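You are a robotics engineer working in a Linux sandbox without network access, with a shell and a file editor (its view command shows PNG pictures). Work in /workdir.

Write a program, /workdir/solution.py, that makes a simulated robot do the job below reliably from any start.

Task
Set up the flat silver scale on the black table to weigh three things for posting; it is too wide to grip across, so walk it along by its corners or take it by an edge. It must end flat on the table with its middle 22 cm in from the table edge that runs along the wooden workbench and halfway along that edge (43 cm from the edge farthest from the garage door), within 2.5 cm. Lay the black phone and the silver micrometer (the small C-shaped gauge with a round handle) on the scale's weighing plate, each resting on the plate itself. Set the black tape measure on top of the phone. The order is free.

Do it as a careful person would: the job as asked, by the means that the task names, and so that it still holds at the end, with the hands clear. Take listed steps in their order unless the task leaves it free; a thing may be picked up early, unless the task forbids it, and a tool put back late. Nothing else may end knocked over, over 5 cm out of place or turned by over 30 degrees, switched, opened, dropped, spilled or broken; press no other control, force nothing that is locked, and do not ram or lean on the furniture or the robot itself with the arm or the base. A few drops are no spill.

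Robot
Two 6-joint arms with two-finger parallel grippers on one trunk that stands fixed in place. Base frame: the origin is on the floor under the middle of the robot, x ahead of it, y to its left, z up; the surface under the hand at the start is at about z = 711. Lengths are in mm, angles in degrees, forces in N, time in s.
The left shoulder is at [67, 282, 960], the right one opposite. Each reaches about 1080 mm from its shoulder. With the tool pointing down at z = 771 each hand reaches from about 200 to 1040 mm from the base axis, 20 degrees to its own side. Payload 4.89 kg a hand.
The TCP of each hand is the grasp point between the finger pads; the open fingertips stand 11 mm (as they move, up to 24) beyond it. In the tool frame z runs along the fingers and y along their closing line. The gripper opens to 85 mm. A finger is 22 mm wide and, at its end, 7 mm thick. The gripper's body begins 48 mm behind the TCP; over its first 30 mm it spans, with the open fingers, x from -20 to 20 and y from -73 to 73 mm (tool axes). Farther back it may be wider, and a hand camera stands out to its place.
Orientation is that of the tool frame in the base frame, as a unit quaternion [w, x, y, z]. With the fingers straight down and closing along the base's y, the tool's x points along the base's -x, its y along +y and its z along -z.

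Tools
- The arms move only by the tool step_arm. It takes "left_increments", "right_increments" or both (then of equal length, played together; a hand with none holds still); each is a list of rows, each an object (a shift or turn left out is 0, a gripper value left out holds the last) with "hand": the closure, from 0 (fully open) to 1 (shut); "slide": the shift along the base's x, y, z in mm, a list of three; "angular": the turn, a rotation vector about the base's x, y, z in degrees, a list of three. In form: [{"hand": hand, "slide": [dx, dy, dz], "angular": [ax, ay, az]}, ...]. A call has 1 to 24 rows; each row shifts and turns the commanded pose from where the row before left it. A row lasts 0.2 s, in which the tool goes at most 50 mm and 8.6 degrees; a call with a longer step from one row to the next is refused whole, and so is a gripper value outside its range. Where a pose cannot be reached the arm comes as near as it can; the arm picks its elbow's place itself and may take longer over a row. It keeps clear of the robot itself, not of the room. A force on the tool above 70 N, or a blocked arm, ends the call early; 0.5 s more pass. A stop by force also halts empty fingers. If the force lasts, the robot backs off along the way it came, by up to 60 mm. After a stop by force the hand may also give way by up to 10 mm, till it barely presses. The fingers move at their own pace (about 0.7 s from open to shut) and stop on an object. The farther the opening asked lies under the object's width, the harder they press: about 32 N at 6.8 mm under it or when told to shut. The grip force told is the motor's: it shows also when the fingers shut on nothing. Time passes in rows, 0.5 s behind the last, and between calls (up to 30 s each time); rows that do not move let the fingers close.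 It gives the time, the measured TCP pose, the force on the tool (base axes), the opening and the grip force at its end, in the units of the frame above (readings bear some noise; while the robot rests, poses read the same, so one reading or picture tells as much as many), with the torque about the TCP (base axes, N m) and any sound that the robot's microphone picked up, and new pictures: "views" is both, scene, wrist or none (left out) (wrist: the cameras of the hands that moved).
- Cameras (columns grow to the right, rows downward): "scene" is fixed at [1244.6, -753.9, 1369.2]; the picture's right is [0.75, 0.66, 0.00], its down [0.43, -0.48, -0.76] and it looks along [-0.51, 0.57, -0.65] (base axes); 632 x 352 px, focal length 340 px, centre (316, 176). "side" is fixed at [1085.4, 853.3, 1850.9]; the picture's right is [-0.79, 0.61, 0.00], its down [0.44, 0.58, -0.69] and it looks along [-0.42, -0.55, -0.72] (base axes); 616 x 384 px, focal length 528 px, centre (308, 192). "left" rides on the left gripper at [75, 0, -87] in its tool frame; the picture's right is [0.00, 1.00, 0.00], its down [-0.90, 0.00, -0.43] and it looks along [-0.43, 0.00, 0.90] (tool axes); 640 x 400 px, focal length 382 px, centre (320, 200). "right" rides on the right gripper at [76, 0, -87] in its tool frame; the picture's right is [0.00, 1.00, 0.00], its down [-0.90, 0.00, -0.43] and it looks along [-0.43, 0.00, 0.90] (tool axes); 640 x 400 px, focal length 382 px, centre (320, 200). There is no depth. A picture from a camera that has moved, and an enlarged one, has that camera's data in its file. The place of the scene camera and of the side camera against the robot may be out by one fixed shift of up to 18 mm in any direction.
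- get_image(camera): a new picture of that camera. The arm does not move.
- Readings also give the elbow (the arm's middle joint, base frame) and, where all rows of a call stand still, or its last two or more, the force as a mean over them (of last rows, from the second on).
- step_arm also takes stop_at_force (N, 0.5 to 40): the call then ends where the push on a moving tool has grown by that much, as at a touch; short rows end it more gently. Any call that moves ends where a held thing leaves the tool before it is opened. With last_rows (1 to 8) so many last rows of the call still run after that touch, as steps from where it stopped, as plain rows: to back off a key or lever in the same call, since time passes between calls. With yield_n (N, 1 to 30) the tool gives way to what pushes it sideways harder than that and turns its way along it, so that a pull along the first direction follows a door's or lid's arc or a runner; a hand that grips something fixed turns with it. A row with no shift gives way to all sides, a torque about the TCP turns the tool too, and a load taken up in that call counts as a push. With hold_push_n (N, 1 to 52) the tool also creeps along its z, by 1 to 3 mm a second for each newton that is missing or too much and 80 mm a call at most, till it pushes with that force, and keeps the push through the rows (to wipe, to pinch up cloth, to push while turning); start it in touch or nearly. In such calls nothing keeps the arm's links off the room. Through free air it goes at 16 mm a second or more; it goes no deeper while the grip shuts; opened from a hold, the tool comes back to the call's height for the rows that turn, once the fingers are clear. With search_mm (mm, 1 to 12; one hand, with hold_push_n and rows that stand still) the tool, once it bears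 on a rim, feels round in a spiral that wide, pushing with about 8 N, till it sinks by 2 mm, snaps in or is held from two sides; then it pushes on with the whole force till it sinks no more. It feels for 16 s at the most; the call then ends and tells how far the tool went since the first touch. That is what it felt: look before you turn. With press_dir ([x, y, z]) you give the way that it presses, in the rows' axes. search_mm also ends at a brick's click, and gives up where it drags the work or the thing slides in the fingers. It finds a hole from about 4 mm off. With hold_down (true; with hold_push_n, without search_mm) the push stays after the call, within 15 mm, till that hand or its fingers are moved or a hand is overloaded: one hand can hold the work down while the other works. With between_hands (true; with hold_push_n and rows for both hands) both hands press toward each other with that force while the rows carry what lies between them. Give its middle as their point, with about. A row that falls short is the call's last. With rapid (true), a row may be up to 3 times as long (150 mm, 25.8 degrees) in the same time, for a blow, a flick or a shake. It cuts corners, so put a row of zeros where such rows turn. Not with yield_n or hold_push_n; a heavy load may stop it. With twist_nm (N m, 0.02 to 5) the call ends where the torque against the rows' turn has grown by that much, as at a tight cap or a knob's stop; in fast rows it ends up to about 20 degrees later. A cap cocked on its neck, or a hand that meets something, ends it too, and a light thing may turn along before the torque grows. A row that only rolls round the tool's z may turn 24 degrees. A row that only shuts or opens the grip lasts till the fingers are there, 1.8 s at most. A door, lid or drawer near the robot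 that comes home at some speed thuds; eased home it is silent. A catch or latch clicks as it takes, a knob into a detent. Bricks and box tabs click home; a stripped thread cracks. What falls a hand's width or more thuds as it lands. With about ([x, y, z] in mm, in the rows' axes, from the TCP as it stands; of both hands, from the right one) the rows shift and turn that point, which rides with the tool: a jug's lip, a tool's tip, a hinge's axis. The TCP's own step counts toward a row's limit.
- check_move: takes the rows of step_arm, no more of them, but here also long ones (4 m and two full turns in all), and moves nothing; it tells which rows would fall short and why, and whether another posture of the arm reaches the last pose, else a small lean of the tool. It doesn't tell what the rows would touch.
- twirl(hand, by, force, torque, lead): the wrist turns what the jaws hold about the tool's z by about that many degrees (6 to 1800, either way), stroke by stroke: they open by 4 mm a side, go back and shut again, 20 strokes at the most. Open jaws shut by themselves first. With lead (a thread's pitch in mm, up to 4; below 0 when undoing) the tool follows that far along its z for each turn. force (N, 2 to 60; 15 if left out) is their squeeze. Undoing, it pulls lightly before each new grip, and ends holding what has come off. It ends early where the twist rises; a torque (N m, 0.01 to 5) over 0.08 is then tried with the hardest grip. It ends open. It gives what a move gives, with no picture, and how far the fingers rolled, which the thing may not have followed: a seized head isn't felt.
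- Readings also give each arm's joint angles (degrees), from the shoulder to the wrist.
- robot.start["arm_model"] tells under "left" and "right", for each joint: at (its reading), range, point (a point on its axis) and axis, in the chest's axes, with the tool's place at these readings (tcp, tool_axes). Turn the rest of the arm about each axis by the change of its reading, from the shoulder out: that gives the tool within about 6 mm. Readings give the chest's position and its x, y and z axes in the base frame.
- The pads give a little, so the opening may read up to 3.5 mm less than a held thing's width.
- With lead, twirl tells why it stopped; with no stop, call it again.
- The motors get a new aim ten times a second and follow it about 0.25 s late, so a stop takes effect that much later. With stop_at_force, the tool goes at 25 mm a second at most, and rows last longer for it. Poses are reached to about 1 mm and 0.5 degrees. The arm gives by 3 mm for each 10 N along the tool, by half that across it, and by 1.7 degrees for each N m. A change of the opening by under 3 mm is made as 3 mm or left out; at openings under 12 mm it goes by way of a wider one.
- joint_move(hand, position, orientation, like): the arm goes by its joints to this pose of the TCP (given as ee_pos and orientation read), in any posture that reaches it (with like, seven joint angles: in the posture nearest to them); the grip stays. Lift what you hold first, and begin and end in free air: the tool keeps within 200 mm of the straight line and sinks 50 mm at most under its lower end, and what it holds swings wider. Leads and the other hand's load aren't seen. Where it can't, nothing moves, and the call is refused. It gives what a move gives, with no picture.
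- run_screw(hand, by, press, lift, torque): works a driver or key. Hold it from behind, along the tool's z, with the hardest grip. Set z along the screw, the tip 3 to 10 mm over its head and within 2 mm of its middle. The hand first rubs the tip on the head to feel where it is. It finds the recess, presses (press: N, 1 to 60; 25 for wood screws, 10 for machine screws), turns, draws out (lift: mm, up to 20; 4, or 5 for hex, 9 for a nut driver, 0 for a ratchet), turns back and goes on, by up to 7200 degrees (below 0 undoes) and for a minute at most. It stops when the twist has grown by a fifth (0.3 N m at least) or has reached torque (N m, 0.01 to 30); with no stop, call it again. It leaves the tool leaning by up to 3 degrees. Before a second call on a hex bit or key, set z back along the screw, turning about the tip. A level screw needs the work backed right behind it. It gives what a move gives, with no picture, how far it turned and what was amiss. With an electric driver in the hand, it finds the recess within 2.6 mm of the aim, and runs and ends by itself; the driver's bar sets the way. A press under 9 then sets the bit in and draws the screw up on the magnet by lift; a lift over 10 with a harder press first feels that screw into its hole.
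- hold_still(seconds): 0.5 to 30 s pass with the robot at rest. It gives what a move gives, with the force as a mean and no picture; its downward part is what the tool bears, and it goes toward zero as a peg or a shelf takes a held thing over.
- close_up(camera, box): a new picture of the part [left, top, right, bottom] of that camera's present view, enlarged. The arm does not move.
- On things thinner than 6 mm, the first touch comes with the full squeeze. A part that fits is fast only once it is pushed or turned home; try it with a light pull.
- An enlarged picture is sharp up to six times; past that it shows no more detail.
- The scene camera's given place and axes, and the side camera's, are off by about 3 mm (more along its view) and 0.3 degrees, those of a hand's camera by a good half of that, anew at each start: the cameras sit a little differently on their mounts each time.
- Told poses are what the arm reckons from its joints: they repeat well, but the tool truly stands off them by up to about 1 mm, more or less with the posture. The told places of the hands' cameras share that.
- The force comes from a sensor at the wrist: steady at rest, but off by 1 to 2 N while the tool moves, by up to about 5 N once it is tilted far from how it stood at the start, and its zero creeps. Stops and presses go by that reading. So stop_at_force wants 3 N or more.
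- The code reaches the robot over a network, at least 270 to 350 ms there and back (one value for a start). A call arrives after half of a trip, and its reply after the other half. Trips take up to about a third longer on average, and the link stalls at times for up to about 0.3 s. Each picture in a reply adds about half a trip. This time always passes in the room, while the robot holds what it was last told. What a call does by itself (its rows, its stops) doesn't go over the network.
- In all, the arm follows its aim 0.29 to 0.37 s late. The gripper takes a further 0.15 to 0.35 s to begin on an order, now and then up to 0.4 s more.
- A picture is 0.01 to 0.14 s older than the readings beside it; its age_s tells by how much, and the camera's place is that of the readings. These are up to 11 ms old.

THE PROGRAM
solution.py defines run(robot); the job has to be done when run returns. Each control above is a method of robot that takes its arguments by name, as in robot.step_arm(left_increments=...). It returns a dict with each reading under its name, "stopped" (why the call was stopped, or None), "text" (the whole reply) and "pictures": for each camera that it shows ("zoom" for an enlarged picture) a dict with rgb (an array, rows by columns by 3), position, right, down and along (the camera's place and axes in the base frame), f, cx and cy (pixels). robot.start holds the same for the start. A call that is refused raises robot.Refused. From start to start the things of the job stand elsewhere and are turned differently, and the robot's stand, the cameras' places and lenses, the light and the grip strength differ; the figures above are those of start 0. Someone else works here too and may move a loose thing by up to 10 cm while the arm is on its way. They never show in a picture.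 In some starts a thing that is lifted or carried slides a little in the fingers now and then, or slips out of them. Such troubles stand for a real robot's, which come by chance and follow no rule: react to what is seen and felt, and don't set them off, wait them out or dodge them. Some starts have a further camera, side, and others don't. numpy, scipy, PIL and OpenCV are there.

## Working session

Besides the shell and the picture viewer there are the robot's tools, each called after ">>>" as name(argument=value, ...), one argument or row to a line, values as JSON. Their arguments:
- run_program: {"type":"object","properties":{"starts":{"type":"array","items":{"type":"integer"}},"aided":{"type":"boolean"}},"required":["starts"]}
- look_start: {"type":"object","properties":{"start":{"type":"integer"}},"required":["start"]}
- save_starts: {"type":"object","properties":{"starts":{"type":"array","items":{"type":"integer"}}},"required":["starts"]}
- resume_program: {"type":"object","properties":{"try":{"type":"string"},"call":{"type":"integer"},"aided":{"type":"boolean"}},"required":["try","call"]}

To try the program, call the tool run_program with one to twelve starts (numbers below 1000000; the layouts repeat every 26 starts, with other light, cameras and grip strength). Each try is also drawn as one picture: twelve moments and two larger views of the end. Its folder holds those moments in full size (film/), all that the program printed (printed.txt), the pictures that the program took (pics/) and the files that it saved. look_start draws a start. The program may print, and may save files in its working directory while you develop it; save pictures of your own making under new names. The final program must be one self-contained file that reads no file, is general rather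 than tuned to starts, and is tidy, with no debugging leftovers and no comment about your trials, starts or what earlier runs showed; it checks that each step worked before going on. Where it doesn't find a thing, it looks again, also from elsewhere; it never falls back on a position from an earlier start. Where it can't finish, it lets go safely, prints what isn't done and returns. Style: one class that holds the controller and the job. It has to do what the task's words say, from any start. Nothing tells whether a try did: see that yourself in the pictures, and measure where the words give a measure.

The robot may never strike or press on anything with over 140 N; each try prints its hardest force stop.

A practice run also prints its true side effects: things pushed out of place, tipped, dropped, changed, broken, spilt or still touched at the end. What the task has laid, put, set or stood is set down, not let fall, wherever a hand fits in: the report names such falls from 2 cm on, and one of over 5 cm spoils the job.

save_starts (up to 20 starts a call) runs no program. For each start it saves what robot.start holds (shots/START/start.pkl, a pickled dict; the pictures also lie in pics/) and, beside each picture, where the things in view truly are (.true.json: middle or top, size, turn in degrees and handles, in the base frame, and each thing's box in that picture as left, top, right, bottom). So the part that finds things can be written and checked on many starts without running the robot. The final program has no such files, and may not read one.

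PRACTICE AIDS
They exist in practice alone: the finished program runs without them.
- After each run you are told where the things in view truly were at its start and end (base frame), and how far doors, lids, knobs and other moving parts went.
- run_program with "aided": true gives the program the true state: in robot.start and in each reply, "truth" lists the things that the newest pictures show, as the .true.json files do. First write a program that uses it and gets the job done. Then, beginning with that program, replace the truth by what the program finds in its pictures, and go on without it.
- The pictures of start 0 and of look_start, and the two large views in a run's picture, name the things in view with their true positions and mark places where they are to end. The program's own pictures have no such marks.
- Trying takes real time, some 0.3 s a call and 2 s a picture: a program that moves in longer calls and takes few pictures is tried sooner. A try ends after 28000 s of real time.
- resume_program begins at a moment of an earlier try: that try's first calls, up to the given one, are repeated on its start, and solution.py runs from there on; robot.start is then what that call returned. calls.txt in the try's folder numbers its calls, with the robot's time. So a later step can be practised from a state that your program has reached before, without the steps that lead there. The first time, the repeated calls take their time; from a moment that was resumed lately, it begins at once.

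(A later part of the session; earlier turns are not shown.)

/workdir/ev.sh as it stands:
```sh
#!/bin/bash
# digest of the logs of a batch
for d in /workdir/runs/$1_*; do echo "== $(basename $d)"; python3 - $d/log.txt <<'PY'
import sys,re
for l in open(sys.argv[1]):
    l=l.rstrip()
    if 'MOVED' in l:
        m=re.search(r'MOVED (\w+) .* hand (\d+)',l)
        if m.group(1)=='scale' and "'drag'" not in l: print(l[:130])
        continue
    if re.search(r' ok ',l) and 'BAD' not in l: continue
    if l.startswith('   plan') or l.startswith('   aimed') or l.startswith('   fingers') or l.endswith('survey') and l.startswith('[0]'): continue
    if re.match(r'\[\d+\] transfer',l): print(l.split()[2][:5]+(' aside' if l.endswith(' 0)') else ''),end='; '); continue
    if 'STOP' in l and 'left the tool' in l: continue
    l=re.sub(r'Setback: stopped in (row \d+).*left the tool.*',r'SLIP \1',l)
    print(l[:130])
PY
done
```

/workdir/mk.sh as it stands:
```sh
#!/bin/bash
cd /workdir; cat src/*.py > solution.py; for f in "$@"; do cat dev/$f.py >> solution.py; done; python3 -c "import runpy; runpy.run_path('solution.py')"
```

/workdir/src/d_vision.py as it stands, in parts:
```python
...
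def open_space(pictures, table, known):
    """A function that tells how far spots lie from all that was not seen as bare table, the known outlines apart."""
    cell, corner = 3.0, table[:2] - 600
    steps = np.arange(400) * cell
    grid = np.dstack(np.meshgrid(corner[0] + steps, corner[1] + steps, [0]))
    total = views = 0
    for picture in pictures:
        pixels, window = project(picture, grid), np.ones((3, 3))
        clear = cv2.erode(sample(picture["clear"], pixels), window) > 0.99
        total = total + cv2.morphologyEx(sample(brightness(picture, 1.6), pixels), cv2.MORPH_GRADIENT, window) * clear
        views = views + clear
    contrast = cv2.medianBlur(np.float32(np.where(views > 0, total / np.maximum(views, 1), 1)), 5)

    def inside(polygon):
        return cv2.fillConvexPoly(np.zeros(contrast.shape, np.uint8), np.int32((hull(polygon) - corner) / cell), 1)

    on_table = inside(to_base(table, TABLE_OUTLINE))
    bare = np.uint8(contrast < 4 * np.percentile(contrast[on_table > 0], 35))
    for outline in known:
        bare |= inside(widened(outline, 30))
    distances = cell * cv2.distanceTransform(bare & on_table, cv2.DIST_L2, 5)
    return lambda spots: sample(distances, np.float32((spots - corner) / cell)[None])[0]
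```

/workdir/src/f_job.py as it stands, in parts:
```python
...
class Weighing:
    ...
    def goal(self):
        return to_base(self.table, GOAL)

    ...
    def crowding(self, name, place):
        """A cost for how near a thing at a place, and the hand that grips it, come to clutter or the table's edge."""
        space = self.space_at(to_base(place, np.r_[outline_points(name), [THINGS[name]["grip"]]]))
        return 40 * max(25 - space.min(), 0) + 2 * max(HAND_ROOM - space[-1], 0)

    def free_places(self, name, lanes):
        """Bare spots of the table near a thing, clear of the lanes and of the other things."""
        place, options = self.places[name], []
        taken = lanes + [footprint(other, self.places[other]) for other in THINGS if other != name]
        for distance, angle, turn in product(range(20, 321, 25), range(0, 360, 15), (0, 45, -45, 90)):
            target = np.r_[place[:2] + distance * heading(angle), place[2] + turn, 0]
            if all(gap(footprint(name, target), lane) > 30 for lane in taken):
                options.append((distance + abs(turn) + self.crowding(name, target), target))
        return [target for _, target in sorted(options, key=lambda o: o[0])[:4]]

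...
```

View /tmp/m.png

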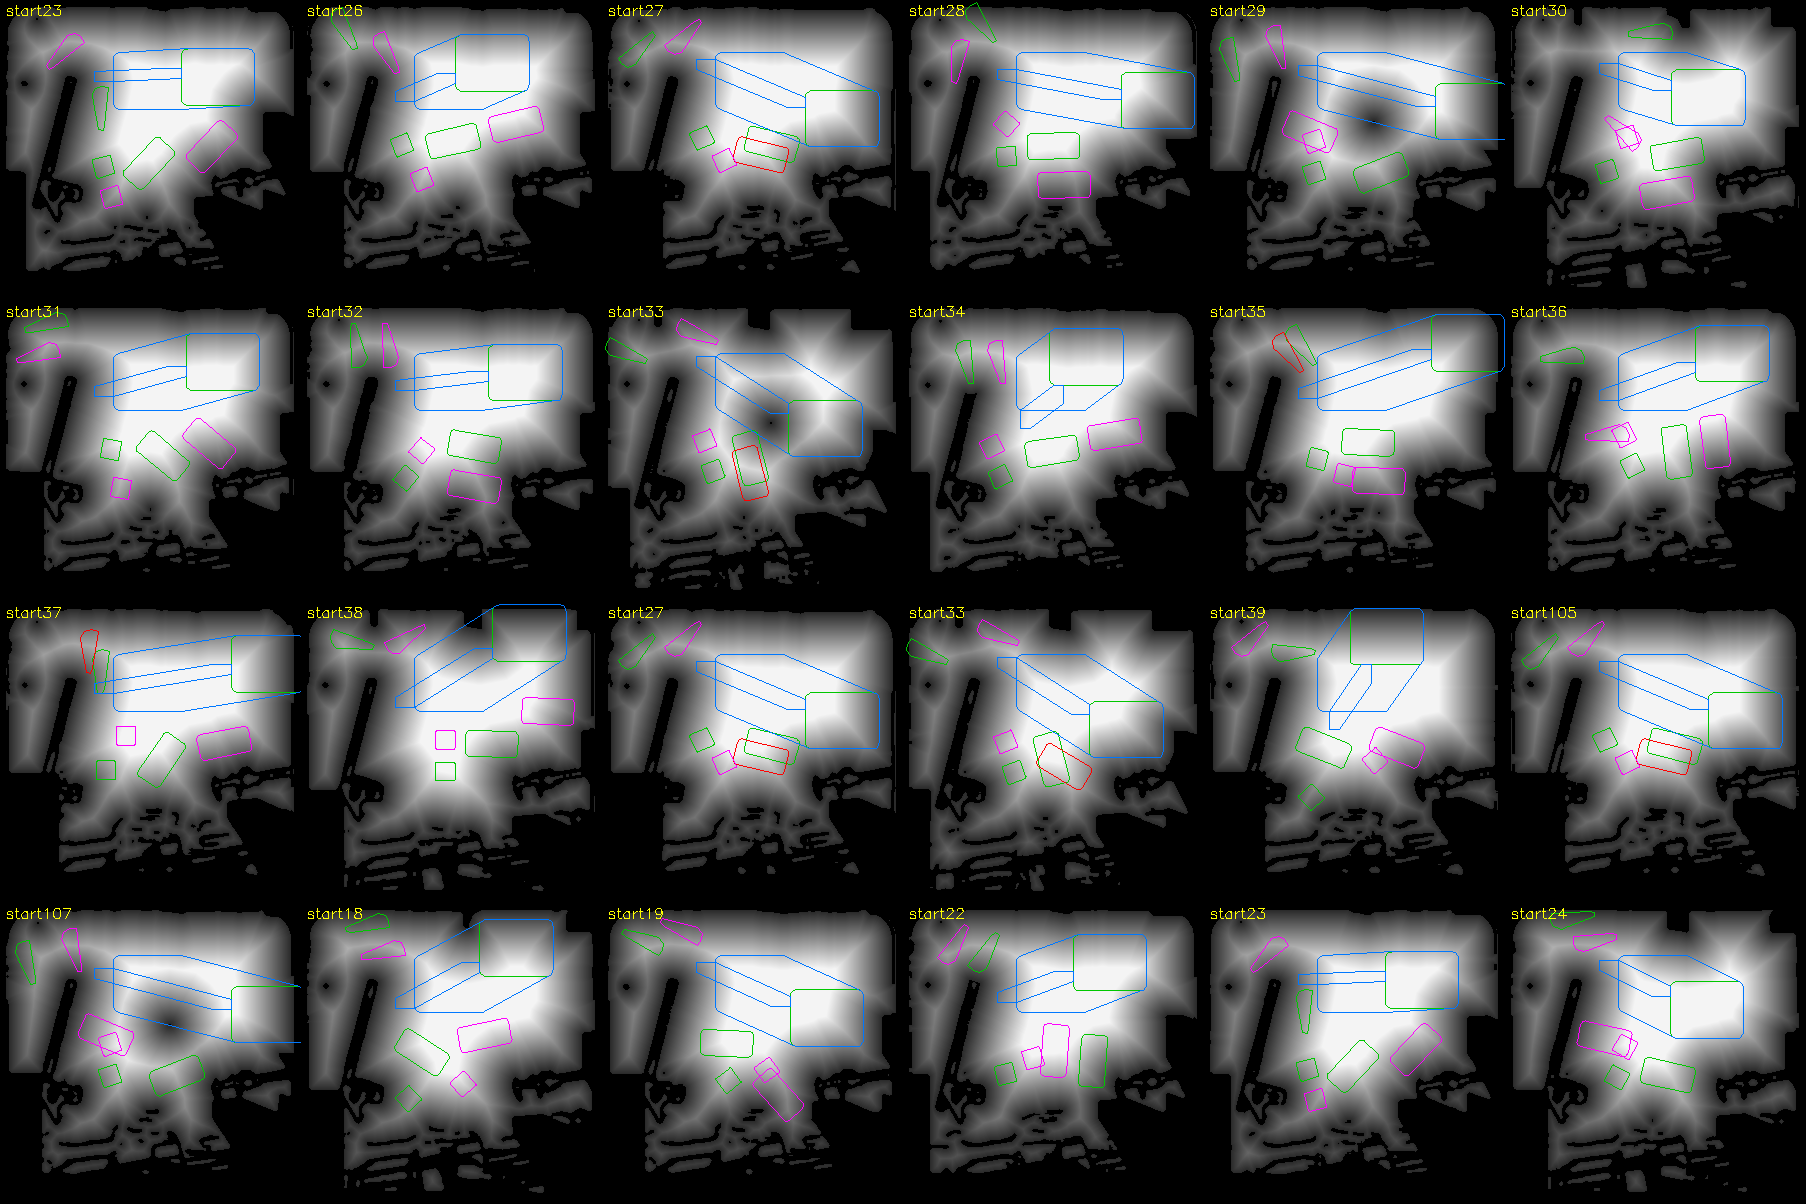

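```bash
cd /workdir && python3 - <<'E'
def rep(a,b):
    global s
    assert s.count(a)==1,a
    s=s.replace(a,b)
p='src/d_vision.py'; s=open(p).read()
rep('''    bare = np.uint8(contrast < 4 * np.percentile(contrast[on_table > 0], 35))
''','''    _, patches = cv2.connectedComponents(np.uint8(contrast > 4 * np.percentile(contrast[on_table > 0], 35)))
    bare = np.uint8((patches == 0) | (np.bincount(patches.ravel())[patches] < 40))  # specks of paint don't count
''')
open(p,'w').write(s)
p='src/f_job.py'; s=open(p).read()
rep('''                options.append((distance + abs(turn) + self.crowding(name, target), target))
''','''                cost = distance + abs(turn) + self.crowding(name, target) + norm(target[:2] - self.goal()) / 2
                options.append((cost, target))
''')
open(p,'w').write(s)
E
./mk.sh; python3 dev/fp.py 020 021 024 026 019; awk 'length>120{print FNR": "length}' solution.py; ./mk.sh log
```

```text
[(-183, 'phone', '019_start24'), (-181, 'phone', '020_start29'), (-181, 'phone', '026_start107'), (-166, 'tape', '019_start23'), (-166, 'tape', '020_start23'), (-155, 'phone', '020_start30'), (-153, 'phone', '020_start28'), (-143, 'tape', '021_start34')] 0.8789873123168945
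```

View /tmp/m.png

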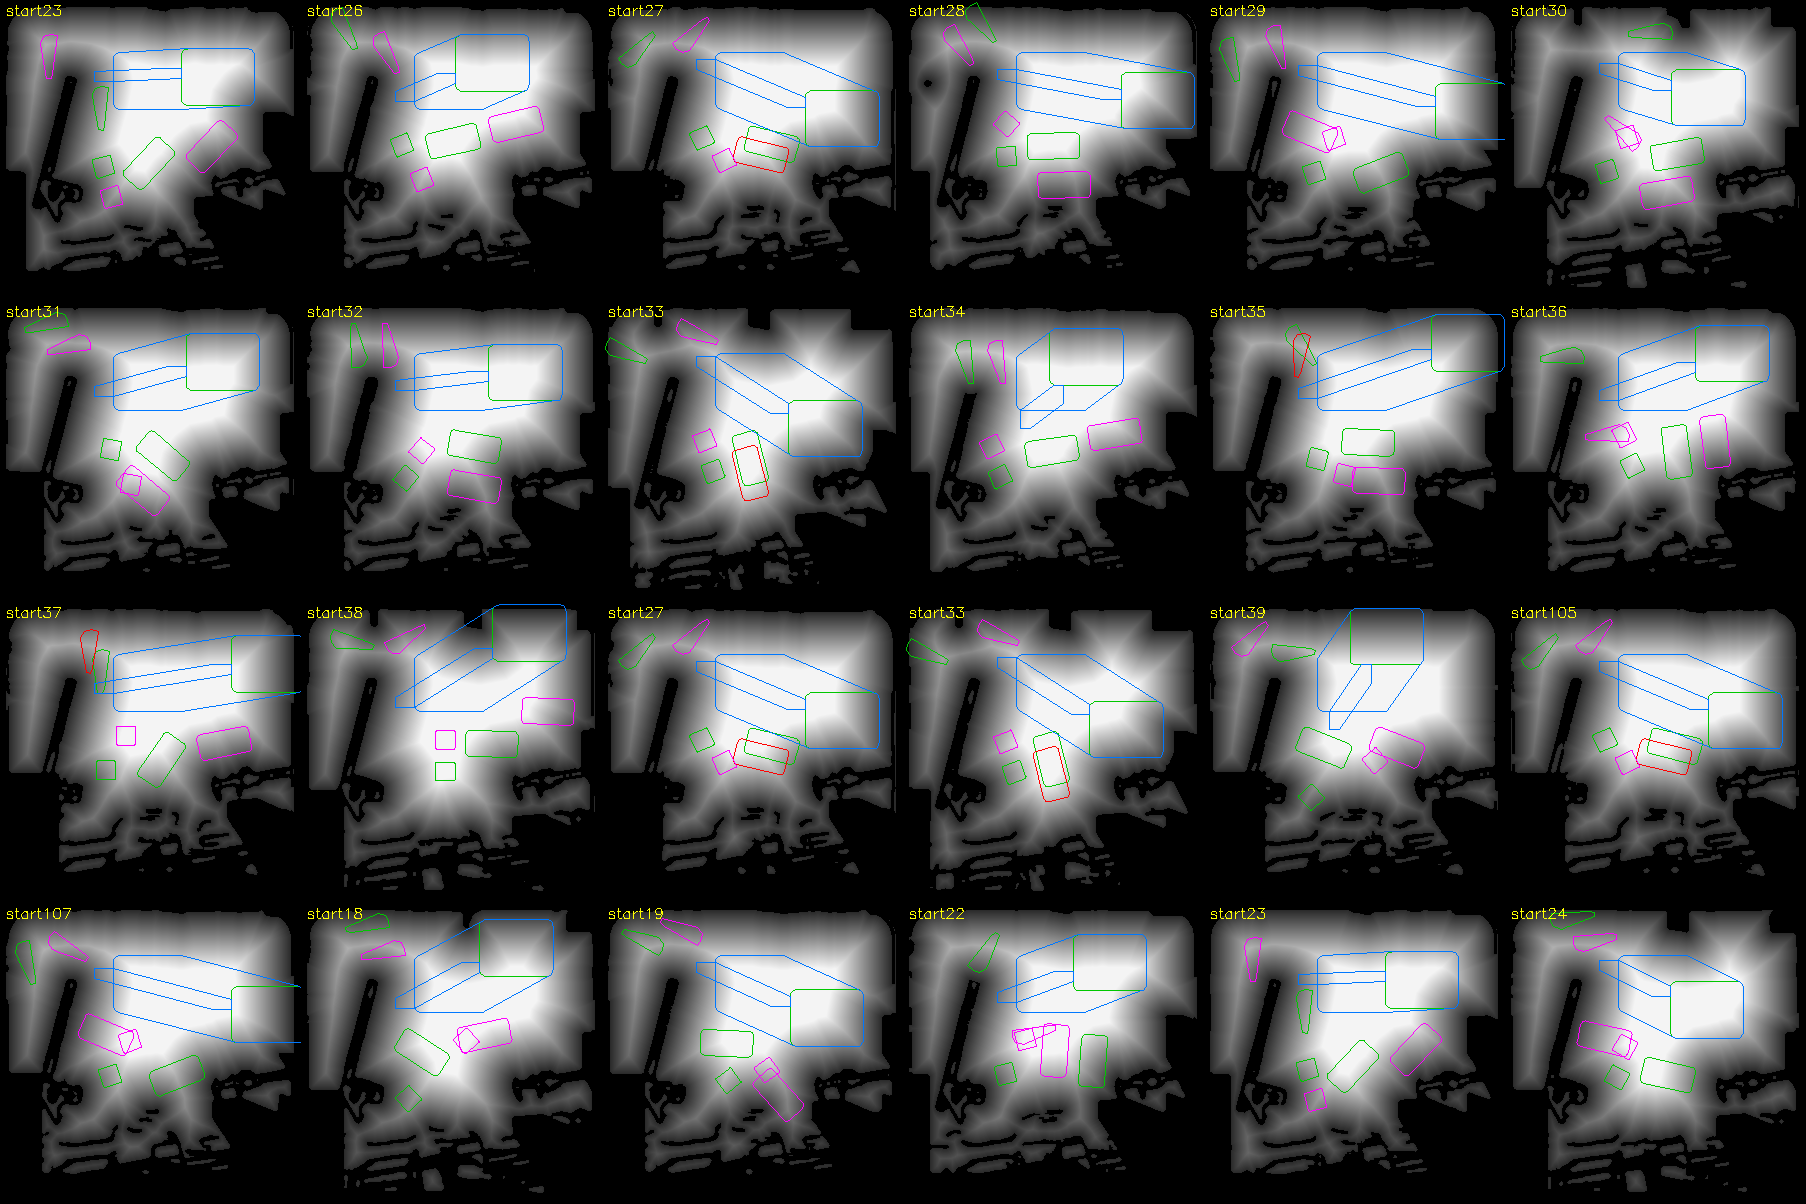

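>>> run_program(
  starts=[111,113,115,127,116,118,119,120],
  aided=true,
)

```text
start 111: the program ran to its end; ended at 407 s after 216 calls; force stops 0; side effects: none; picture: runs/027_start111/film.png
truly, at the start (base frame, mm): parts scale middle [936.0, 54.0, 720.0], turned 90.0 degrees; black card table top [716.0, -16.0, 711.0], turned 90.0 degrees; mobile phone middle [711.0, -35.0, 716.0], turned 104.0 degrees; parts scale pan top [918.0, 54.0, 729.0], turned 90.0 degrees; micrometer middle [322.0, 283.0, 718.0], turned 149.0 degrees; tape measure middle [597.0, -77.0, 728.0], turned 111.0 degrees; tape lock slide middle [624.0, -70.0, 725.0], slid to 0.0 (shut 0.0, open 6.0); tape hook middle [614.0, -55.0, 725.0], slid to -0.0 (shut 0.0, open 210.0); yellow square head middle [438.0, -140.0, 721.0], slid to -0.0 (shut -20.0, open 301.0); test supply middle [613.0, 590.0, 763.0], turned 90.0 degrees; combination square middle [431.0, 10.0, 717.0], turned 76.0 degrees; short bush bracket middle [427.0, -369.0, 780.0], turned to 0.0 degrees (shut 0.0, open 45.0); micrometer ratchet middle [394.0, 260.0, 721.0], turned to 0.0 degrees (shut 0.0, open 360.0); micrometer thimble middle [370.0, 274.0, 720.0], turned to 1442.6 degrees (shut 0.0, open 18000.0); red test probe middle [850.0, 547.0, 722.0], turned -90.0 degrees; sway bar middle [868.0, -440.0, 757.0], turned 99.0 degrees
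truly, at the end (base frame, mm): parts scale middle [717.0, 191.0, 720.0], turned 87.0 degrees; black card table top [716.0, -16.0, 711.0], turned 90.0 degrees; mobile phone middle [698.0, 161.0, 734.0], turned 177.0 degrees; parts scale pan top [699.0, 192.0, 729.0], turned 87.0 degrees; micrometer middle [688.0, 238.0, 736.0], turned 177.0 degrees; tape measure middle [699.0, 164.0, 756.0], turned 110.0 degrees; short bush bracket middle [427.0, -369.0, 780.0], turned to 0.0 degrees (shut 0.0, open 45.0); test supply plug middle [467.0, 720.0, 811.0], turned 90.0 degrees; far sway bar arm middle [334.0, -494.0, 753.0], turned to -0.1 degrees (shut 0.0, open 25.0); test supply middle [613.0, 590.0, 763.0], turned 90.0 degrees; blue bleed nipple cap middle [677.0, -420.0, 788.0], turned 99.0 degrees; yellow square head middle [438.0, -140.0, 721.0], slid to -0.0 (shut -20.0, open 301.0); square lock nut middle [429.0, -129.0, 724.0], turned to 180.0 degrees (shut 0.0, open 180.0)
truly, parts that move: tape lock slide slides from 0 (shut) to 6 (open) mm: 0 at the start, 0 to 0 on the way, 0 at the end; tape hook slides from 0 (shut) to 210 (open) mm: -0 at the start, -0 to -0 on the way, -0 at the end; yellow square head slides from -20 (shut) to 301 (open) mm: -0 at the start, -0 to -0 on the way, -0 at the end; short bush bracket turns from 0 (shut) to 45 (open) degrees: 0 at the start, 0 to 0 on the way, 0 at the end; micrometer ratchet turns from 0 (shut) to 360 (open) degrees: 0 at the start, 0 to 0 on the way, 0 at the end; micrometer thimble turns from 0 (shut) to 18000 (open) degrees: 1442.6 at the start, 1442.5 to 1442.7 on the way, 1442.6 at the end; far sway bar arm turns from 0 (shut) to 25 (open) degrees: -0.1 at the start, -0.1 to -0.1 on the way, -0.1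 at the end; micrometer spindle slides from 0 (shut) to 25 (open) mm: 2 at the start, 2 to 2 on the way, 2 at the end

start 113: the program ran to its end; ended at 432 s after 235 calls; force stops 0; side effects: none; picture: runs/027_start113/film.png
truly, at the start (base frame, mm): parts scale middle [1008.0, 261.0, 720.0], turned 90.0 degrees; black card table top [666.0, -66.0, 711.0], turned 90.0 degrees; mobile phone middle [709.0, -37.0, 716.0], turned -2.0 degrees; parts scale pan top [990.0, 261.0, 729.0], turned 90.0 degrees; micrometer middle [495.0, 261.0, 718.0], turned 118.0 degrees; tape measure middle [557.0, -91.0, 728.0], turned 165.0 degrees; test supply middle [563.0, 540.0, 763.0], turned 90.0 degrees; phone volume key middle [679.0, -75.0, 717.0], slid to -0.0 (shut 0.0, open 1.0); tape lock slide middle [567.0, -65.0, 725.0], slid to 0.0 (shut 0.0, open 6.0); phone power key middle [729.0, -77.0, 717.0], slid to -0.0 (shut 0.0, open 1.0); test supply power key middle [645.0, 576.0, 738.0], slid to -0.0 (shut 0.0, open 2.0); red test probe middle [800.0, 497.0, 722.0], turned -90.0 degrees; loom connector middle [878.0, -320.0, 802.0], turned to -1.1 degrees (shut -15.0, open 60.0); sway bar middle [819.0, -490.0, 757.0], turned 99.0 degrees; yellow square head middle [388.0, -190.0, 721.0], slid to -0.0 (shut -20.0, open 301.0); micrometer thimble middle [531.0, 229.0, 720.0], turned to 1441.2 degrees (shut 0.0, open 18000.0)
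truly, at the end (base frame, mm): parts scale middle [670.0, 147.0, 720.0], turned 91.0 degrees; black card table top [666.0, -66.0, 711.0], turned 90.0 degrees; mobile phone middle [655.0, 112.0, 734.0], turned 1.0 degrees; parts scale pan top [652.0, 147.0, 729.0], turned 91.0 degrees; micrometer middle [668.0, 190.0, 736.0], turned 1.0 degrees; tape measure middle [656.0, 111.0, 756.0], turned 168.0 degrees; short bush bracket middle [377.0, -419.0, 780.0], turned to 0.0 degrees (shut 0.0, open 45.0); test supply plug middle [417.0, 670.0, 811.0], turned 90.0 degrees; test supply middle [563.0, 540.0, 763.0], turned 90.0 degrees; blue bleed nipple cap middle [627.0, -470.0, 788.0], turned 99.0 degrees; test supply cord middle [447.0, 643.0, 731.0]; far sway bar arm middle [284.0, -543.0, 753.0], turned to -0.1 degrees (shut 0.0, open 25.0); test supply power key middle [645.0, 576.0, 738.0], slid to -0.0 (shut 0.0, open 2.0); yellow square head middle [388.0, -190.0, 721.0], slid to -0.0 (shut -20.0, open 301.0); square lock nut middle [379.0, -178.0, 724.0], turned to 180.0 degrees (shut 0.0, open 180.0)
truly, parts that move: phone volume key slides from 0 (shut) to 1 (open) mm: -0 at the start, -0 to -0 on the way, -0 at the end; tape lock slide slides from 0 (shut) to 6 (open) mm: 0 at the start, 0 to 0 on the way, 0 at the end; phone power key slides from 0 (shut) to 1 (open) mm: -0 at the start, -0 to -0 on the way, -0 at the end; test supply power key slides from 0 (shut) to 2 (open) mm: -0 at the start, -0 to -0 on the way, -0 at the end; loom connector turns from -15 (shut) to 60 (open) degrees: -1.1 at the start, -1.1 to -1.1 on the way, -1.1 at the end; yellow square head slides from -20 (shut) to 301 (open) mm: -0 at the start, -0 to -0 on the way, -0 at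 the end; micrometer thimble turns from 0 (shut) to 18000 (open) degrees: 1441.2 at the start, 1440.2 to 1441.5 on the way, 1440.2 at the end; short bush bracket turns from 0 (shut) to 45 (open) degrees: 0 at the start, 0 to 0 on the way, 0 at the end

start 115: the program ran to its end; ended at 444 s after 245 calls; force stops 0; side effects: none; picture: runs/027_start115/film.png
truly, at the start (base frame, mm): parts scale middle [970.0, 201.0, 720.0], turned 90.0 degrees; black card table top [616.0, -66.0, 711.0], turned 90.0 degrees; mobile phone middle [651.0, -87.0, 716.0], turned 56.0 degrees; parts scale pan top [952.0, 201.0, 729.0], turned 90.0 degrees; micrometer middle [464.0, 195.0, 718.0], turned 80.0 degrees; tape measure middle [481.0, -120.0, 728.0], turned 90.0 degrees; phone volume key middle [668.0, -132.0, 717.0], slid to -0.0 (shut 0.0, open 1.0); phone power key middle [696.0, -90.0, 717.0], slid to -0.0 (shut 0.0, open 1.0); test supply middle [513.0, 540.0, 763.0], turned 90.0 degrees; loom connector middle [828.0, -320.0, 802.0], turned to -1.1 degrees (shut -15.0, open 60.0); tape lock slide middle [509.0, -123.0, 725.0], slid to 0.0 (shut 0.0, open 6.0); test supply power key middle [595.0, 576.0, 738.0], slid to -0.0 (shut 0.0, open 2.0); sway bar middle [769.0, -490.0, 757.0], turned 99.0 degrees; red test probe middle [750.0, 497.0, 722.0], turned -90.0 degrees; micrometer thimble middle [474.0, 148.0, 720.0], turned to 1441.2 degrees (shut 0.0, open 18000.0); caliper slider middle [903.0, -146.0, 719.0], slid to 55.0 (shut 0.0, open 150.0)
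truly, at the end (base frame, mm): parts scale middle [620.0, 144.0, 720.0], turned 90.0 degrees; black card table top [616.0, -66.0, 711.0], turned 90.0 degrees; mobile phone middle [602.0, 114.0, 734.0], turned -179.0 degrees; parts scale pan top [602.0, 144.0, 729.0], turned 90.0 degrees; micrometer middle [614.0, 191.0, 736.0], turned 0.0 degrees; tape measure middle [598.0, 117.0, 756.0], turned 91.0 degrees; test supply plug middle [367.0, 670.0, 811.0], turned 90.0 degrees; short bush bracket middle [327.0, -419.0, 780.0], turned to 0.0 degrees (shut 0.0, open 45.0); test supply middle [513.0, 540.0, 763.0], turned 90.0 degrees; blue bleed nipple cap middle [577.0, -470.0, 788.0], turned 99.0 degrees; test supply cord middle [397.0, 643.0, 731.0]; test supply power key middle [595.0, 576.0, 738.0], slid to -0.0 (shut 0.0, open 2.0); far sway bar arm middle [234.0, -543.0, 753.0], turned to -0.1 degrees (shut 0.0, open 25.0); yellow square head middle [338.0, -190.0, 721.0], slid to -0.0 (shut -20.0, open 301.0); sway bar middle [769.0, -490.0, 757.0], turned 99.0 degrees; square lock nut middle [329.0, -179.0, 724.0], turned to 180.0 degrees (shut 0.0, open 180.0)
truly, parts that move: phone volume key slides from 0 (shut) to 1 (open) mm: -0 at the start, -0 to -0 on the way, -0 at the end; phone power key slides from 0 (shut) to 1 (open) mm: -0 at the start, -0 to -0 on the way, -0 at the end; loom connector turns from -15 (shut) to 60 (open) degrees: -1.1 at the start, -1.1 to -1.1 on the way, -1.1 at the end; tape lock slide slides from 0 (shut) to 6 (open) mm: 0 at the start, 0 to 0 on the way, 0 at the end; test supply power key slides from 0 (shut) to 2 (open) mm: -0 at the start, -0 to -0 on the way, -0 at the end; micrometer thimble turns from 0 (shut)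 to 18000 (open) degrees: 1441.2 at the start, 1441.1 to 1441.2 on the way, 1441.2 at the end; caliper slider slides from 0 (shut) to 150 (open) mm: 55 at the start, 55 to 55 on the way, 55 at the end; short bush bracket turns from 0 (shut) to 45 (open) degrees: 0 at the start, 0 to 0 on the way, 0 at the end

start 127: the program ran to its end; ended at 325 s after 162 calls; force stops 0; side effects: none; picture: runs/027_start127/film.png
truly, at the start (base frame, mm): parts scale middle [920.0, 155.0, 720.0], turned 90.0 degrees; black card table top [716.0, -66.0, 711.0], turned 90.0 degrees; mobile phone middle [713.0, -103.0, 716.0], turned -134.0 degrees; parts scale pan top [902.0, 155.0, 729.0], turned 90.0 degrees; micrometer middle [563.0, 79.0, 718.0], turned 82.0 degrees; tape measure middle [579.0, -115.0, 728.0], turned -164.0 degrees; test supply middle [613.0, 540.0, 763.0], turned 90.0 degrees; tape hook middle [558.0, -96.0, 725.0], slid to -0.0 (shut 0.0, open 210.0); tape lock slide middle [575.0, -87.0, 725.0], slid to 0.0 (shut 0.0, open 6.0); phone power key middle [669.0, -92.0, 717.0], slid to -0.0 (shut 0.0, open 1.0); yellow square head middle [438.0, -190.0, 721.0], slid to -0.0 (shut -20.0, open 301.0); test supply power key middle [695.0, 576.0, 738.0], slid to -0.0 (shut 0.0, open 2.0); red test probe middle [850.0, 497.0, 722.0], turned -90.0 degrees; phone volume key middle [704.0, -56.0, 717.0], slid to -0.0 (shut 0.0, open 1.0); short bush bracket middle [427.0, -419.0, 780.0], turned to 0.0 degrees (shut 0.0, open 45.0); micrometer ratchet middle [570.0, 4.0, 721.0], turned to 0.0 degrees (shut 0.0, open 360.0)
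truly, at the end (base frame, mm): parts scale middle [720.0, 145.0, 720.0], turned 90.0 degrees; black card table top [716.0, -66.0, 711.0], turned 90.0 degrees; mobile phone middle [705.0, 110.0, 734.0], turned 1.0 degrees; parts scale pan top [702.0, 145.0, 729.0], turned 90.0 degrees; micrometer middle [690.0, 187.0, 736.0], turned -179.0 degrees; tape measure middle [710.0, 96.0, 756.0], turned -168.0 degrees; short bush bracket middle [427.0, -419.0, 780.0], turned to 0.0 degrees (shut 0.0, open 45.0); test supply plug middle [467.0, 670.0, 811.0], turned 90.0 degrees; far sway bar arm middle [334.0, -544.0, 753.0], turned to -0.1 degrees (shut 0.0, open 25.0); test supply middle [613.0, 540.0, 763.0], turned 90.0 degrees; test supply cord middle [497.0, 643.0, 731.0]; blue bleed nipple cap middle [677.0, -470.0, 788.0], turned 99.0 degrees; yellow square head middle [438.0, -190.0, 721.0], slid to -0.0 (shut -20.0, open 301.0); square lock nut middle [429.0, -179.0, 724.0], turned to 180.0 degrees (shut 0.0, open 180.0); test supply power key middle [695.0, 576.0, 738.0], slid to -0.0 (shut 0.0, open 2.0)
truly, parts that move: tape hook slides from 0 (shut) to 210 (open) mm: -0 at the start, -0 to -0 on the way, -0 at the end; tape lock slide slides from 0 (shut) to 6 (open) mm: 0 at the start, 0 to 0 on the way, 0 at the end; phone power key slides from 0 (shut) to 1 (open) mm: -0 at the start, -0 to -0 on the way, -0 at the end; yellow square head slides from -20 (shut) to 301 (open) mm: -0 at the start, -0 to -0 on the way, -0 at the end; test supply power key slides from 0 (shut) to 2 (open) mm: -0 at the start, -0 to -0 on the way, -0 at the end; phone volume key slides from 0 (shut) to 1 (open) mm: -0 at the start, -0 to -0 on the way, -0 at the end; short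 bush bracket turns from 0 (shut) to 45 (open) degrees: 0 at the start, 0 to 0 on the way, 0 at the end; micrometer ratchet turns from 0 (shut) to 360 (open) degrees: 0 at the start, 0 to 0 on the way, 0 at the end

start 116: the program ran to its end; ended at 446 s after 228 calls; force stops 0; side effects: none; picture: runs/027_start116/film.png
truly, at the start (base frame, mm): parts scale middle [901.0, 343.0, 720.0], turned 90.0 degrees; black card table top [666.0, -16.0, 711.0], turned 90.0 degrees; mobile phone middle [788.0, 11.0, 716.0], turned 178.0 degrees; parts scale pan top [883.0, 343.0, 729.0], turned 90.0 degrees; micrometer middle [351.0, 314.0, 718.0], turned 159.0 degrees; tape measure middle [652.0, -70.0, 728.0], turned -90.0 degrees; tape lock slide middle [624.0, -67.0, 725.0], slid to 0.0 (shut 0.0, open 6.0); tape hook middle [628.0, -85.0, 725.0], slid to -0.0 (shut 0.0, open 210.0); test supply middle [563.0, 590.0, 763.0], turned 90.0 degrees; yellow square head middle [388.0, -140.0, 721.0], slid to -0.0 (shut -20.0, open 301.0); combination square middle [381.0, 10.0, 717.0], turned 76.0 degrees; test supply power key middle [645.0, 626.0, 738.0], slid to -0.0 (shut 0.0, open 2.0); test supply plug middle [417.0, 720.0, 811.0], turned 90.0 degrees; test supply cord middle [447.0, 693.0, 731.0]; micrometer ratchet middle [426.0, 305.0, 721.0], turned to 0.0 degrees (shut 0.0, open 360.0); micrometer thimble middle [399.0, 314.0, 720.0], turned to 1441.2 degrees (shut 0.0, open 18000.0)
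truly, at the end (base frame, mm): parts scale middle [669.0, 201.0, 720.0], turned 93.0 degrees; black card table top [666.0, -16.0, 711.0], turned 90.0 degrees; mobile phone middle [654.0, 167.0, 734.0], turned -176.0 degrees; parts scale pan top [652.0, 200.0, 729.0], turned 93.0 degrees; micrometer middle [664.0, 245.0, 736.0], turned 3.0 degrees; tape measure middle [646.0, 162.0, 756.0], turned -89.0 degrees; short bush bracket middle [377.0, -369.0, 780.0], turned to 0.0 degrees (shut 0.0, open 45.0); test supply plug middle [417.0, 720.0, 811.0], turned 90.0 degrees; test supply middle [563.0, 590.0, 763.0], turned 90.0 degrees; blue bleed nipple cap middle [627.0, -420.0, 788.0], turned 99.0 degrees; far sway bar arm middle [284.0, -494.0, 753.0], turned to -0.1 degrees (shut 0.0, open 25.0); test supply power key middle [645.0, 626.0, 738.0], slid to -0.0 (shut 0.0, open 2.0); yellow square head middle [388.0, -140.0, 721.0], slid to -0.0 (shut -20.0, open 301.0); square lock nut middle [379.0, -129.0, 724.0], turned to 180.0 degrees (shut 0.0, open 180.0)
truly, parts that move: tape lock slide slides from 0 (shut) to 6 (open) mm: 0 at the start, 0 to 0 on the way, 0 at the end; tape hook slides from 0 (shut) to 210 (open) mm: -0 at the start, -0 to -0 on the way, -0 at the end; yellow square head slides from -20 (shut) to 301 (open) mm: -0 at the start, -0 to -0 on the way, -0 at the end; test supply power key slides from 0 (shut) to 2 (open) mm: -0 at the start, -0 to -0 on the way, -0 at the end; micrometer ratchet turns from 0 (shut) to 360 (open) degrees: 0 at the start, 0 to 0 on the way, 0 at the end; micrometer thimble turns from 0 (shut) to 18000 (open) degrees: 1441.2 at the start, 1441.2 to 1441.4 on the way, 1441.4 at the end; short bush bracket turns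 from 0 (shut) to 45 (open) degrees: 0 at the start, 0 to 0 on the way, 0 at the end; far sway bar arm turns from 0 (shut) to 25 (open) degrees: -0.1 at the start, -0.1 to -0.1 on the way, -0.1 at the end

start 118: the program ran to its end; ended at 329 s after 159 calls; force stops 0; side effects: none; picture: runs/027_start118/film.png
truly, at the start (base frame, mm): parts scale middle [927.0, 205.0, 720.0], turned 90.0 degrees; black card table top [716.0, -66.0, 711.0], turned 90.0 degrees; mobile phone middle [628.0, -41.0, 716.0], turned -15.0 degrees; parts scale pan top [909.0, 205.0, 729.0], turned 90.0 degrees; micrometer middle [445.0, 313.0, 718.0], turned 50.0 degrees; tape measure middle [562.0, -149.0, 728.0], turned -165.0 degrees; tape lock slide middle [558.0, -121.0, 725.0], slid to 0.0 (shut 0.0, open 6.0); tape hook middle [542.0, -130.0, 725.0], slid to -0.0 (shut 0.0, open 210.0); phone volume key middle [591.0, -71.0, 717.0], slid to -0.0 (shut 0.0, open 1.0); phone power key middle [639.0, -85.0, 717.0], slid to -0.0 (shut 0.0, open 1.0); test supply middle [613.0, 540.0, 763.0], turned 90.0 degrees; combination square middle [431.0, -40.0, 717.0], turned 76.0 degrees; yellow square head middle [438.0, -190.0, 721.0], slid to -0.0 (shut -20.0, open 301.0); micrometer spindle middle [460.0, 304.0, 718.0], slid to 2.0 (shut 0.0, open 25.0); test supply plug middle [467.0, 670.0, 811.0], turned 90.0 degrees; micrometer thimble middle [429.0, 267.0, 720.0], turned to 1441.2 degrees (shut 0.0, open 18000.0)
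truly, at the end (base frame, mm): parts scale middle [717.0, 146.0, 720.0], turned 90.0 degrees; black card table top [716.0, -66.0, 711.0], turned 90.0 degrees; mobile phone middle [698.0, 113.0, 734.0], turned 1.0 degrees; parts scale pan top [699.0, 146.0, 729.0], turned 90.0 degrees; micrometer middle [713.0, 192.0, 736.0], turned 0.0 degrees; tape measure middle [698.0, 115.0, 756.0], turned -170.0 degrees; short bush bracket middle [427.0, -419.0, 780.0], turned to 0.0 degrees (shut 0.0, open 45.0); test supply plug middle [467.0, 670.0, 811.0], turned 90.0 degrees; far sway bar arm middle [334.0, -544.0, 753.0], turned to -0.1 degrees (shut 0.0, open 25.0); test supply middle [613.0, 540.0, 763.0], turned 90.0 degrees; test supply cord middle [497.0, 643.0, 731.0]; blue bleed nipple cap middle [677.0, -470.0, 788.0], turned 99.0 degrees; yellow square head middle [438.0, -190.0, 721.0], slid to -0.0 (shut -20.0, open 301.0); square lock nut middle [429.0, -179.0, 724.0], turned to 180.0 degrees (shut 0.0, open 180.0); test supply power key middle [695.0, 576.0, 738.0], slid to -0.0 (shut 0.0, open 2.0)
truly, parts that move: tape lock slide slides from 0 (shut) to 6 (open) mm: 0 at the start, 0 to 0 on the way, 0 at the end; tape hook slides from 0 (shut) to 210 (open) mm: -0 at the start, -0 to -0 on the way, -0 at the end; phone volume key slides from 0 (shut) to 1 (open) mm: -0 at the start, -0 to -0 on the way, -0 at the end; phone power key slides from 0 (shut) to 1 (open) mm: -0 at the start, -0 to -0 on the way, -0 at the end; yellow square head slides from -20 (shut) to 301 (open) mm: -0 at the start, -0 to -0 on the way, -0 at the end; micrometer spindle slides from 0 (shut) to 25 (open) mm: 2 at the start, 2 to 2 on the way, 2 at the end; micrometer thimble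 turns from 0 (shut) to 18000 (open) degrees: 1441.2 at the start, 1441.2 to 1441.3 on the way, 1441.3 at the end; short bush bracket turns from 0 (shut) to 45 (open) degrees: 0 at the start, 0 to 0 on the way, 0 at the end

start 119: the program ran to its end; ended at 371 s after 199 calls; force stops 0; side effects: none; picture: runs/027_start119/film.png
truly, at the start (base frame, mm): parts scale middle [1067.0, 293.0, 720.0], turned 90.0 degrees; black card table top [716.0, -16.0, 711.0], turned 90.0 degrees; mobile phone middle [785.0, -19.0, 716.0], turned -155.0 degrees; parts scale pan top [1049.0, 293.0, 729.0], turned 90.0 degrees; micrometer middle [471.0, 297.0, 718.0], turned 170.0 degrees; tape measure middle [572.0, -8.0, 728.0], turned -39.0 degrees; tape hook middle [568.0, -36.0, 725.0], slid to -0.0 (shut 0.0, open 210.0); tape lock slide middle [552.0, -27.0, 725.0], slid to 0.0 (shut 0.0, open 6.0); yellow square head middle [438.0, -140.0, 721.0], slid to -0.0 (shut -20.0, open 301.0); micrometer ratchet middle [546.0, 301.0, 721.0], turned to 0.0 degrees (shut 0.0, open 360.0); micrometer thimble middle [519.0, 306.0, 720.0], turned to 1441.2 degrees (shut 0.0, open 18000.0); combination square middle [431.0, 10.0, 717.0], turned 76.0 degrees; phone power key middle [748.0, 7.0, 717.0], slid to -0.0 (shut 0.0, open 1.0); test supply middle [613.0, 590.0, 763.0], turned 90.0 degrees; short bush bracket middle [427.0, -369.0, 780.0], turned to 0.0 degrees (shut 0.0, open 45.0); phone volume key middle [794.0, 28.0, 717.0], slid to -0.0 (shut 0.0, open 1.0)
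truly, at the end (base frame, mm): parts scale middle [719.0, 195.0, 720.0], turned 91.0 degrees; black card table top [716.0, -16.0, 711.0], turned 90.0 degrees; mobile phone middle [705.0, 162.0, 734.0], turned -179.0 degrees; parts scale pan top [701.0, 195.0, 729.0], turned 91.0 degrees; micrometer middle [715.0, 239.0, 736.0], turned 2.0 degrees; tape measure middle [708.0, 165.0, 756.0], turned -38.0 degrees; short bush bracket middle [427.0, -369.0, 780.0], turned to 0.0 degrees (shut 0.0, open 45.0); test supply plug middle [467.0, 720.0, 811.0], turned 90.0 degrees; far sway bar arm middle [334.0, -494.0, 753.0], turned to -0.1 degrees (shut 0.0, open 25.0); test supply middle [613.0, 590.0, 763.0], turned 90.0 degrees; blue bleed nipple cap middle [677.0, -420.0, 788.0], turned 99.0 degrees; test supply power key middle [695.0, 626.0, 738.0], slid to -0.0 (shut 0.0, open 2.0); yellow square head middle [438.0, -140.0, 721.0], slid to -0.0 (shut -20.0, open 301.0); square lock nut middle [429.0, -129.0, 724.0], turned to 180.0 degrees (shut 0.0, open 180.0)
truly, parts that move: tape hook slides from 0 (shut) to 210 (open) mm: -0 at the start, -0 to -0 on the way, -0 at the end; tape lock slide slides from 0 (shut) to 6 (open) mm: 0 at the start, 0 to 0 on the way, 0 at the end; yellow square head slides from -20 (shut) to 301 (open) mm: -0 at the start, -0 to -0 on the way, -0 at the end; micrometer ratchet turns from 0 (shut) to 360 (open) degrees: 0 at the start, 0 to 0 on the way, 0 at the end; micrometer thimble turns from 0 (shut) to 18000 (open) degrees: 1441.2 at the start, 1440.7 to 1441.2 on the way, 1440.8 at the end; phone power key slides from 0 (shut) to 1 (open) mm: -0 at the start, -0 to -0 on the way, -0 at the end; short bush bracket turns from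 0 (shut) to 45 (open) degrees: 0 at the start, 0 to 0 on the way, 0 at the end; phone volume key slides from 0 (shut) to 1 (open) mm: -0 at the start, -0 to -0 on the way, -0 at the end

start 120: the program ran to its end; ended at 321 s after 159 calls; force stops 0; side effects: none; picture: runs/027_start120/film.png
truly, at the start (base frame, mm): parts scale middle [994.0, 179.0, 720.0], turned 90.0 degrees; black card table top [666.0, -16.0, 711.0], turned 90.0 degrees; mobile phone middle [637.0, -15.0, 716.0], turned 156.0 degrees; parts scale pan top [976.0, 179.0, 729.0], turned 90.0 degrees; micrometer middle [360.0, 343.0, 718.0], turned -44.0 degrees; tape measure middle [487.0, -108.0, 728.0], turned 175.0 degrees; phone volume key middle [679.0, 9.0, 717.0], slid to -0.0 (shut 0.0, open 1.0); phone power key middle [633.0, 30.0, 717.0], slid to -0.0 (shut 0.0, open 1.0); yellow square head middle [388.0, -140.0, 721.0], slid to -0.0 (shut -20.0, open 301.0); sway bar middle [819.0, -440.0, 757.0], turned 99.0 degrees; combination square middle [381.0, 10.0, 717.0], turned 76.0 degrees; loom connector middle [878.0, -270.0, 802.0], turned to -1.1 degrees (shut -15.0, open 60.0); test supply middle [563.0, 590.0, 763.0], turned 90.0 degrees; short bush bracket middle [377.0, -369.0, 780.0], turned to 0.0 degrees (shut 0.0, open 45.0); test supply power key middle [645.0, 626.0, 738.0], slid to -0.0 (shut 0.0, open 2.0); red test probe middle [800.0, 547.0, 722.0], turned -90.0 degrees
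truly, at the end (base frame, mm): parts scale middle [671.0, 199.0, 720.0], turned 90.0 degrees; black card table top [666.0, -16.0, 711.0], turned 90.0 degrees; mobile phone middle [651.0, 167.0, 734.0], turned 180.0 degrees; parts scale pan top [653.0, 199.0, 729.0], turned 90.0 degrees; micrometer middle [668.0, 244.0, 736.0], turned 0.0 degrees; tape measure middle [651.0, 168.0, 756.0], turned 173.0 degrees; short bush bracket middle [377.0, -369.0, 780.0], turned to 0.0 degrees (shut 0.0, open 45.0); test supply plug middle [417.0, 720.0, 811.0], turned 90.0 degrees; test supply middle [563.0, 590.0, 763.0], turned 90.0 degrees; blue bleed nipple cap middle [627.0, -420.0, 788.0], turned 99.0 degrees; far sway bar arm middle [284.0, -493.0, 753.0], turned to -0.1 degrees (shut 0.0, open 25.0); test supply cord middle [447.0, 693.0, 731.0]; test supply power key middle [645.0, 626.0, 738.0], slid to -0.0 (shut 0.0, open 2.0); yellow square head middle [388.0, -140.0, 721.0], slid to -0.0 (shut -20.0, open 301.0); square lock nut middle [379.0, -128.0, 724.0], turned to 180.0 degrees (shut 0.0, open 180.0)
truly, parts that move: phone volume key slides from 0 (shut) to 1 (open) mm: -0 at the start, -0 to -0 on the way, -0 at the end; phone power key slides from 0 (shut) to 1 (open) mm: -0 at the start, -0 to -0 on the way, -0 at the end; yellow square head slides from -20 (shut) to 301 (open) mm: -0 at the start, -0 to -0 on the way, -0 at the end; loom connector turns from -15 (shut) to 60 (open) degrees: -1.1 at the start, -1.1 to -1.1 on the way, -1.1 at the end; short bush bracket turns from 0 (shut) to 45 (open) degrees: 0 at the start, 0 to 0 on the way, 0 at the end; test supply power key slides from 0 (shut) to 2 (open) mm: -0 at the start, -0 to -0 on the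 way, -0 at the end; far sway bar arm turns from 0 (shut) to 25 (open) degrees: -0.1 at the start, -0.1 to -0.1 on the way, -0.1 at the end; micrometer thimble turns from 0 (shut) to 18000 (open) degrees: 1441.2 at the start, 1432.1 to 1441.3 on the way, 1432.1 at the end
```

```bash
cd /workdir && ./ev.sh 027 | cut -c1-200 | head -150
```

```text
== 027_start111
phone aside;   [54] #9 aim phone MISS 0.35 (695 44 104 0) err (1.9 -3.5 -0.2 0.0) BAD
Setback: the phone is not where it was
phone aside; [87] drag left (821 113 32 -90 35 0) way (-219 144)
phone; micro; tape; Done.
table err (-0.3 3.1 0.1 0.0) real 233 cpu 25
== 027_start113
micro aside; [124] drag left (894 223 32 -90 35 0) way (-341 -115)
phone; micro; tape; Done.
table err (1.8 0.4 0.1 0.0) real 270 cpu 33
== 027_start115
micro aside; [129] drag left (855 185 32 -90 35 0) way (-353 -58)
phone; micro; tape; Done.
table err (1.2 1.6 0.3 0.0) real 270 cpu 34
== 027_start116
[91] drag left (788 282 32 -90 35 0) way (-233 -147)
phone; micro; tape; SLIP row 4
tape;   [209] #34 aim tape ok 0.50 (661 -73 267 0) err (8.1 -2.4 -0.6 0.0) BAD
Done.
table err (3.6 1.3 0.1 0.0) real 258 cpu 32
== 027_start118
[49] drag left (813 176 32 -90 35 0) way (-213 -60)
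phone; micro; tape; Done.
table err (-2.0 2.3 0.0 0.0) real 191 cpu 23
== 027_start119
[93] drag left (953 265 32 -90 35 -0) way (-352 -100)
phone; micro; tape; Done.
table err (-0.6 1.0 0.2 0.0) real 225 cpu 31
== 027_start120
[50] drag left (879 186 32 -90 35 0) way (-328 17)
phone; micro; tape; Done.
table err (-1.5 3.1 -0.0 0.0) real 189 cpu 23
== 027_start127
[47] drag left (808 165 32 -90 35 0) way (-205 -10)
phone; micro; tape; Done.
table err (0.6 -1.2 0.1 0.0) real 189 cpu 24
```

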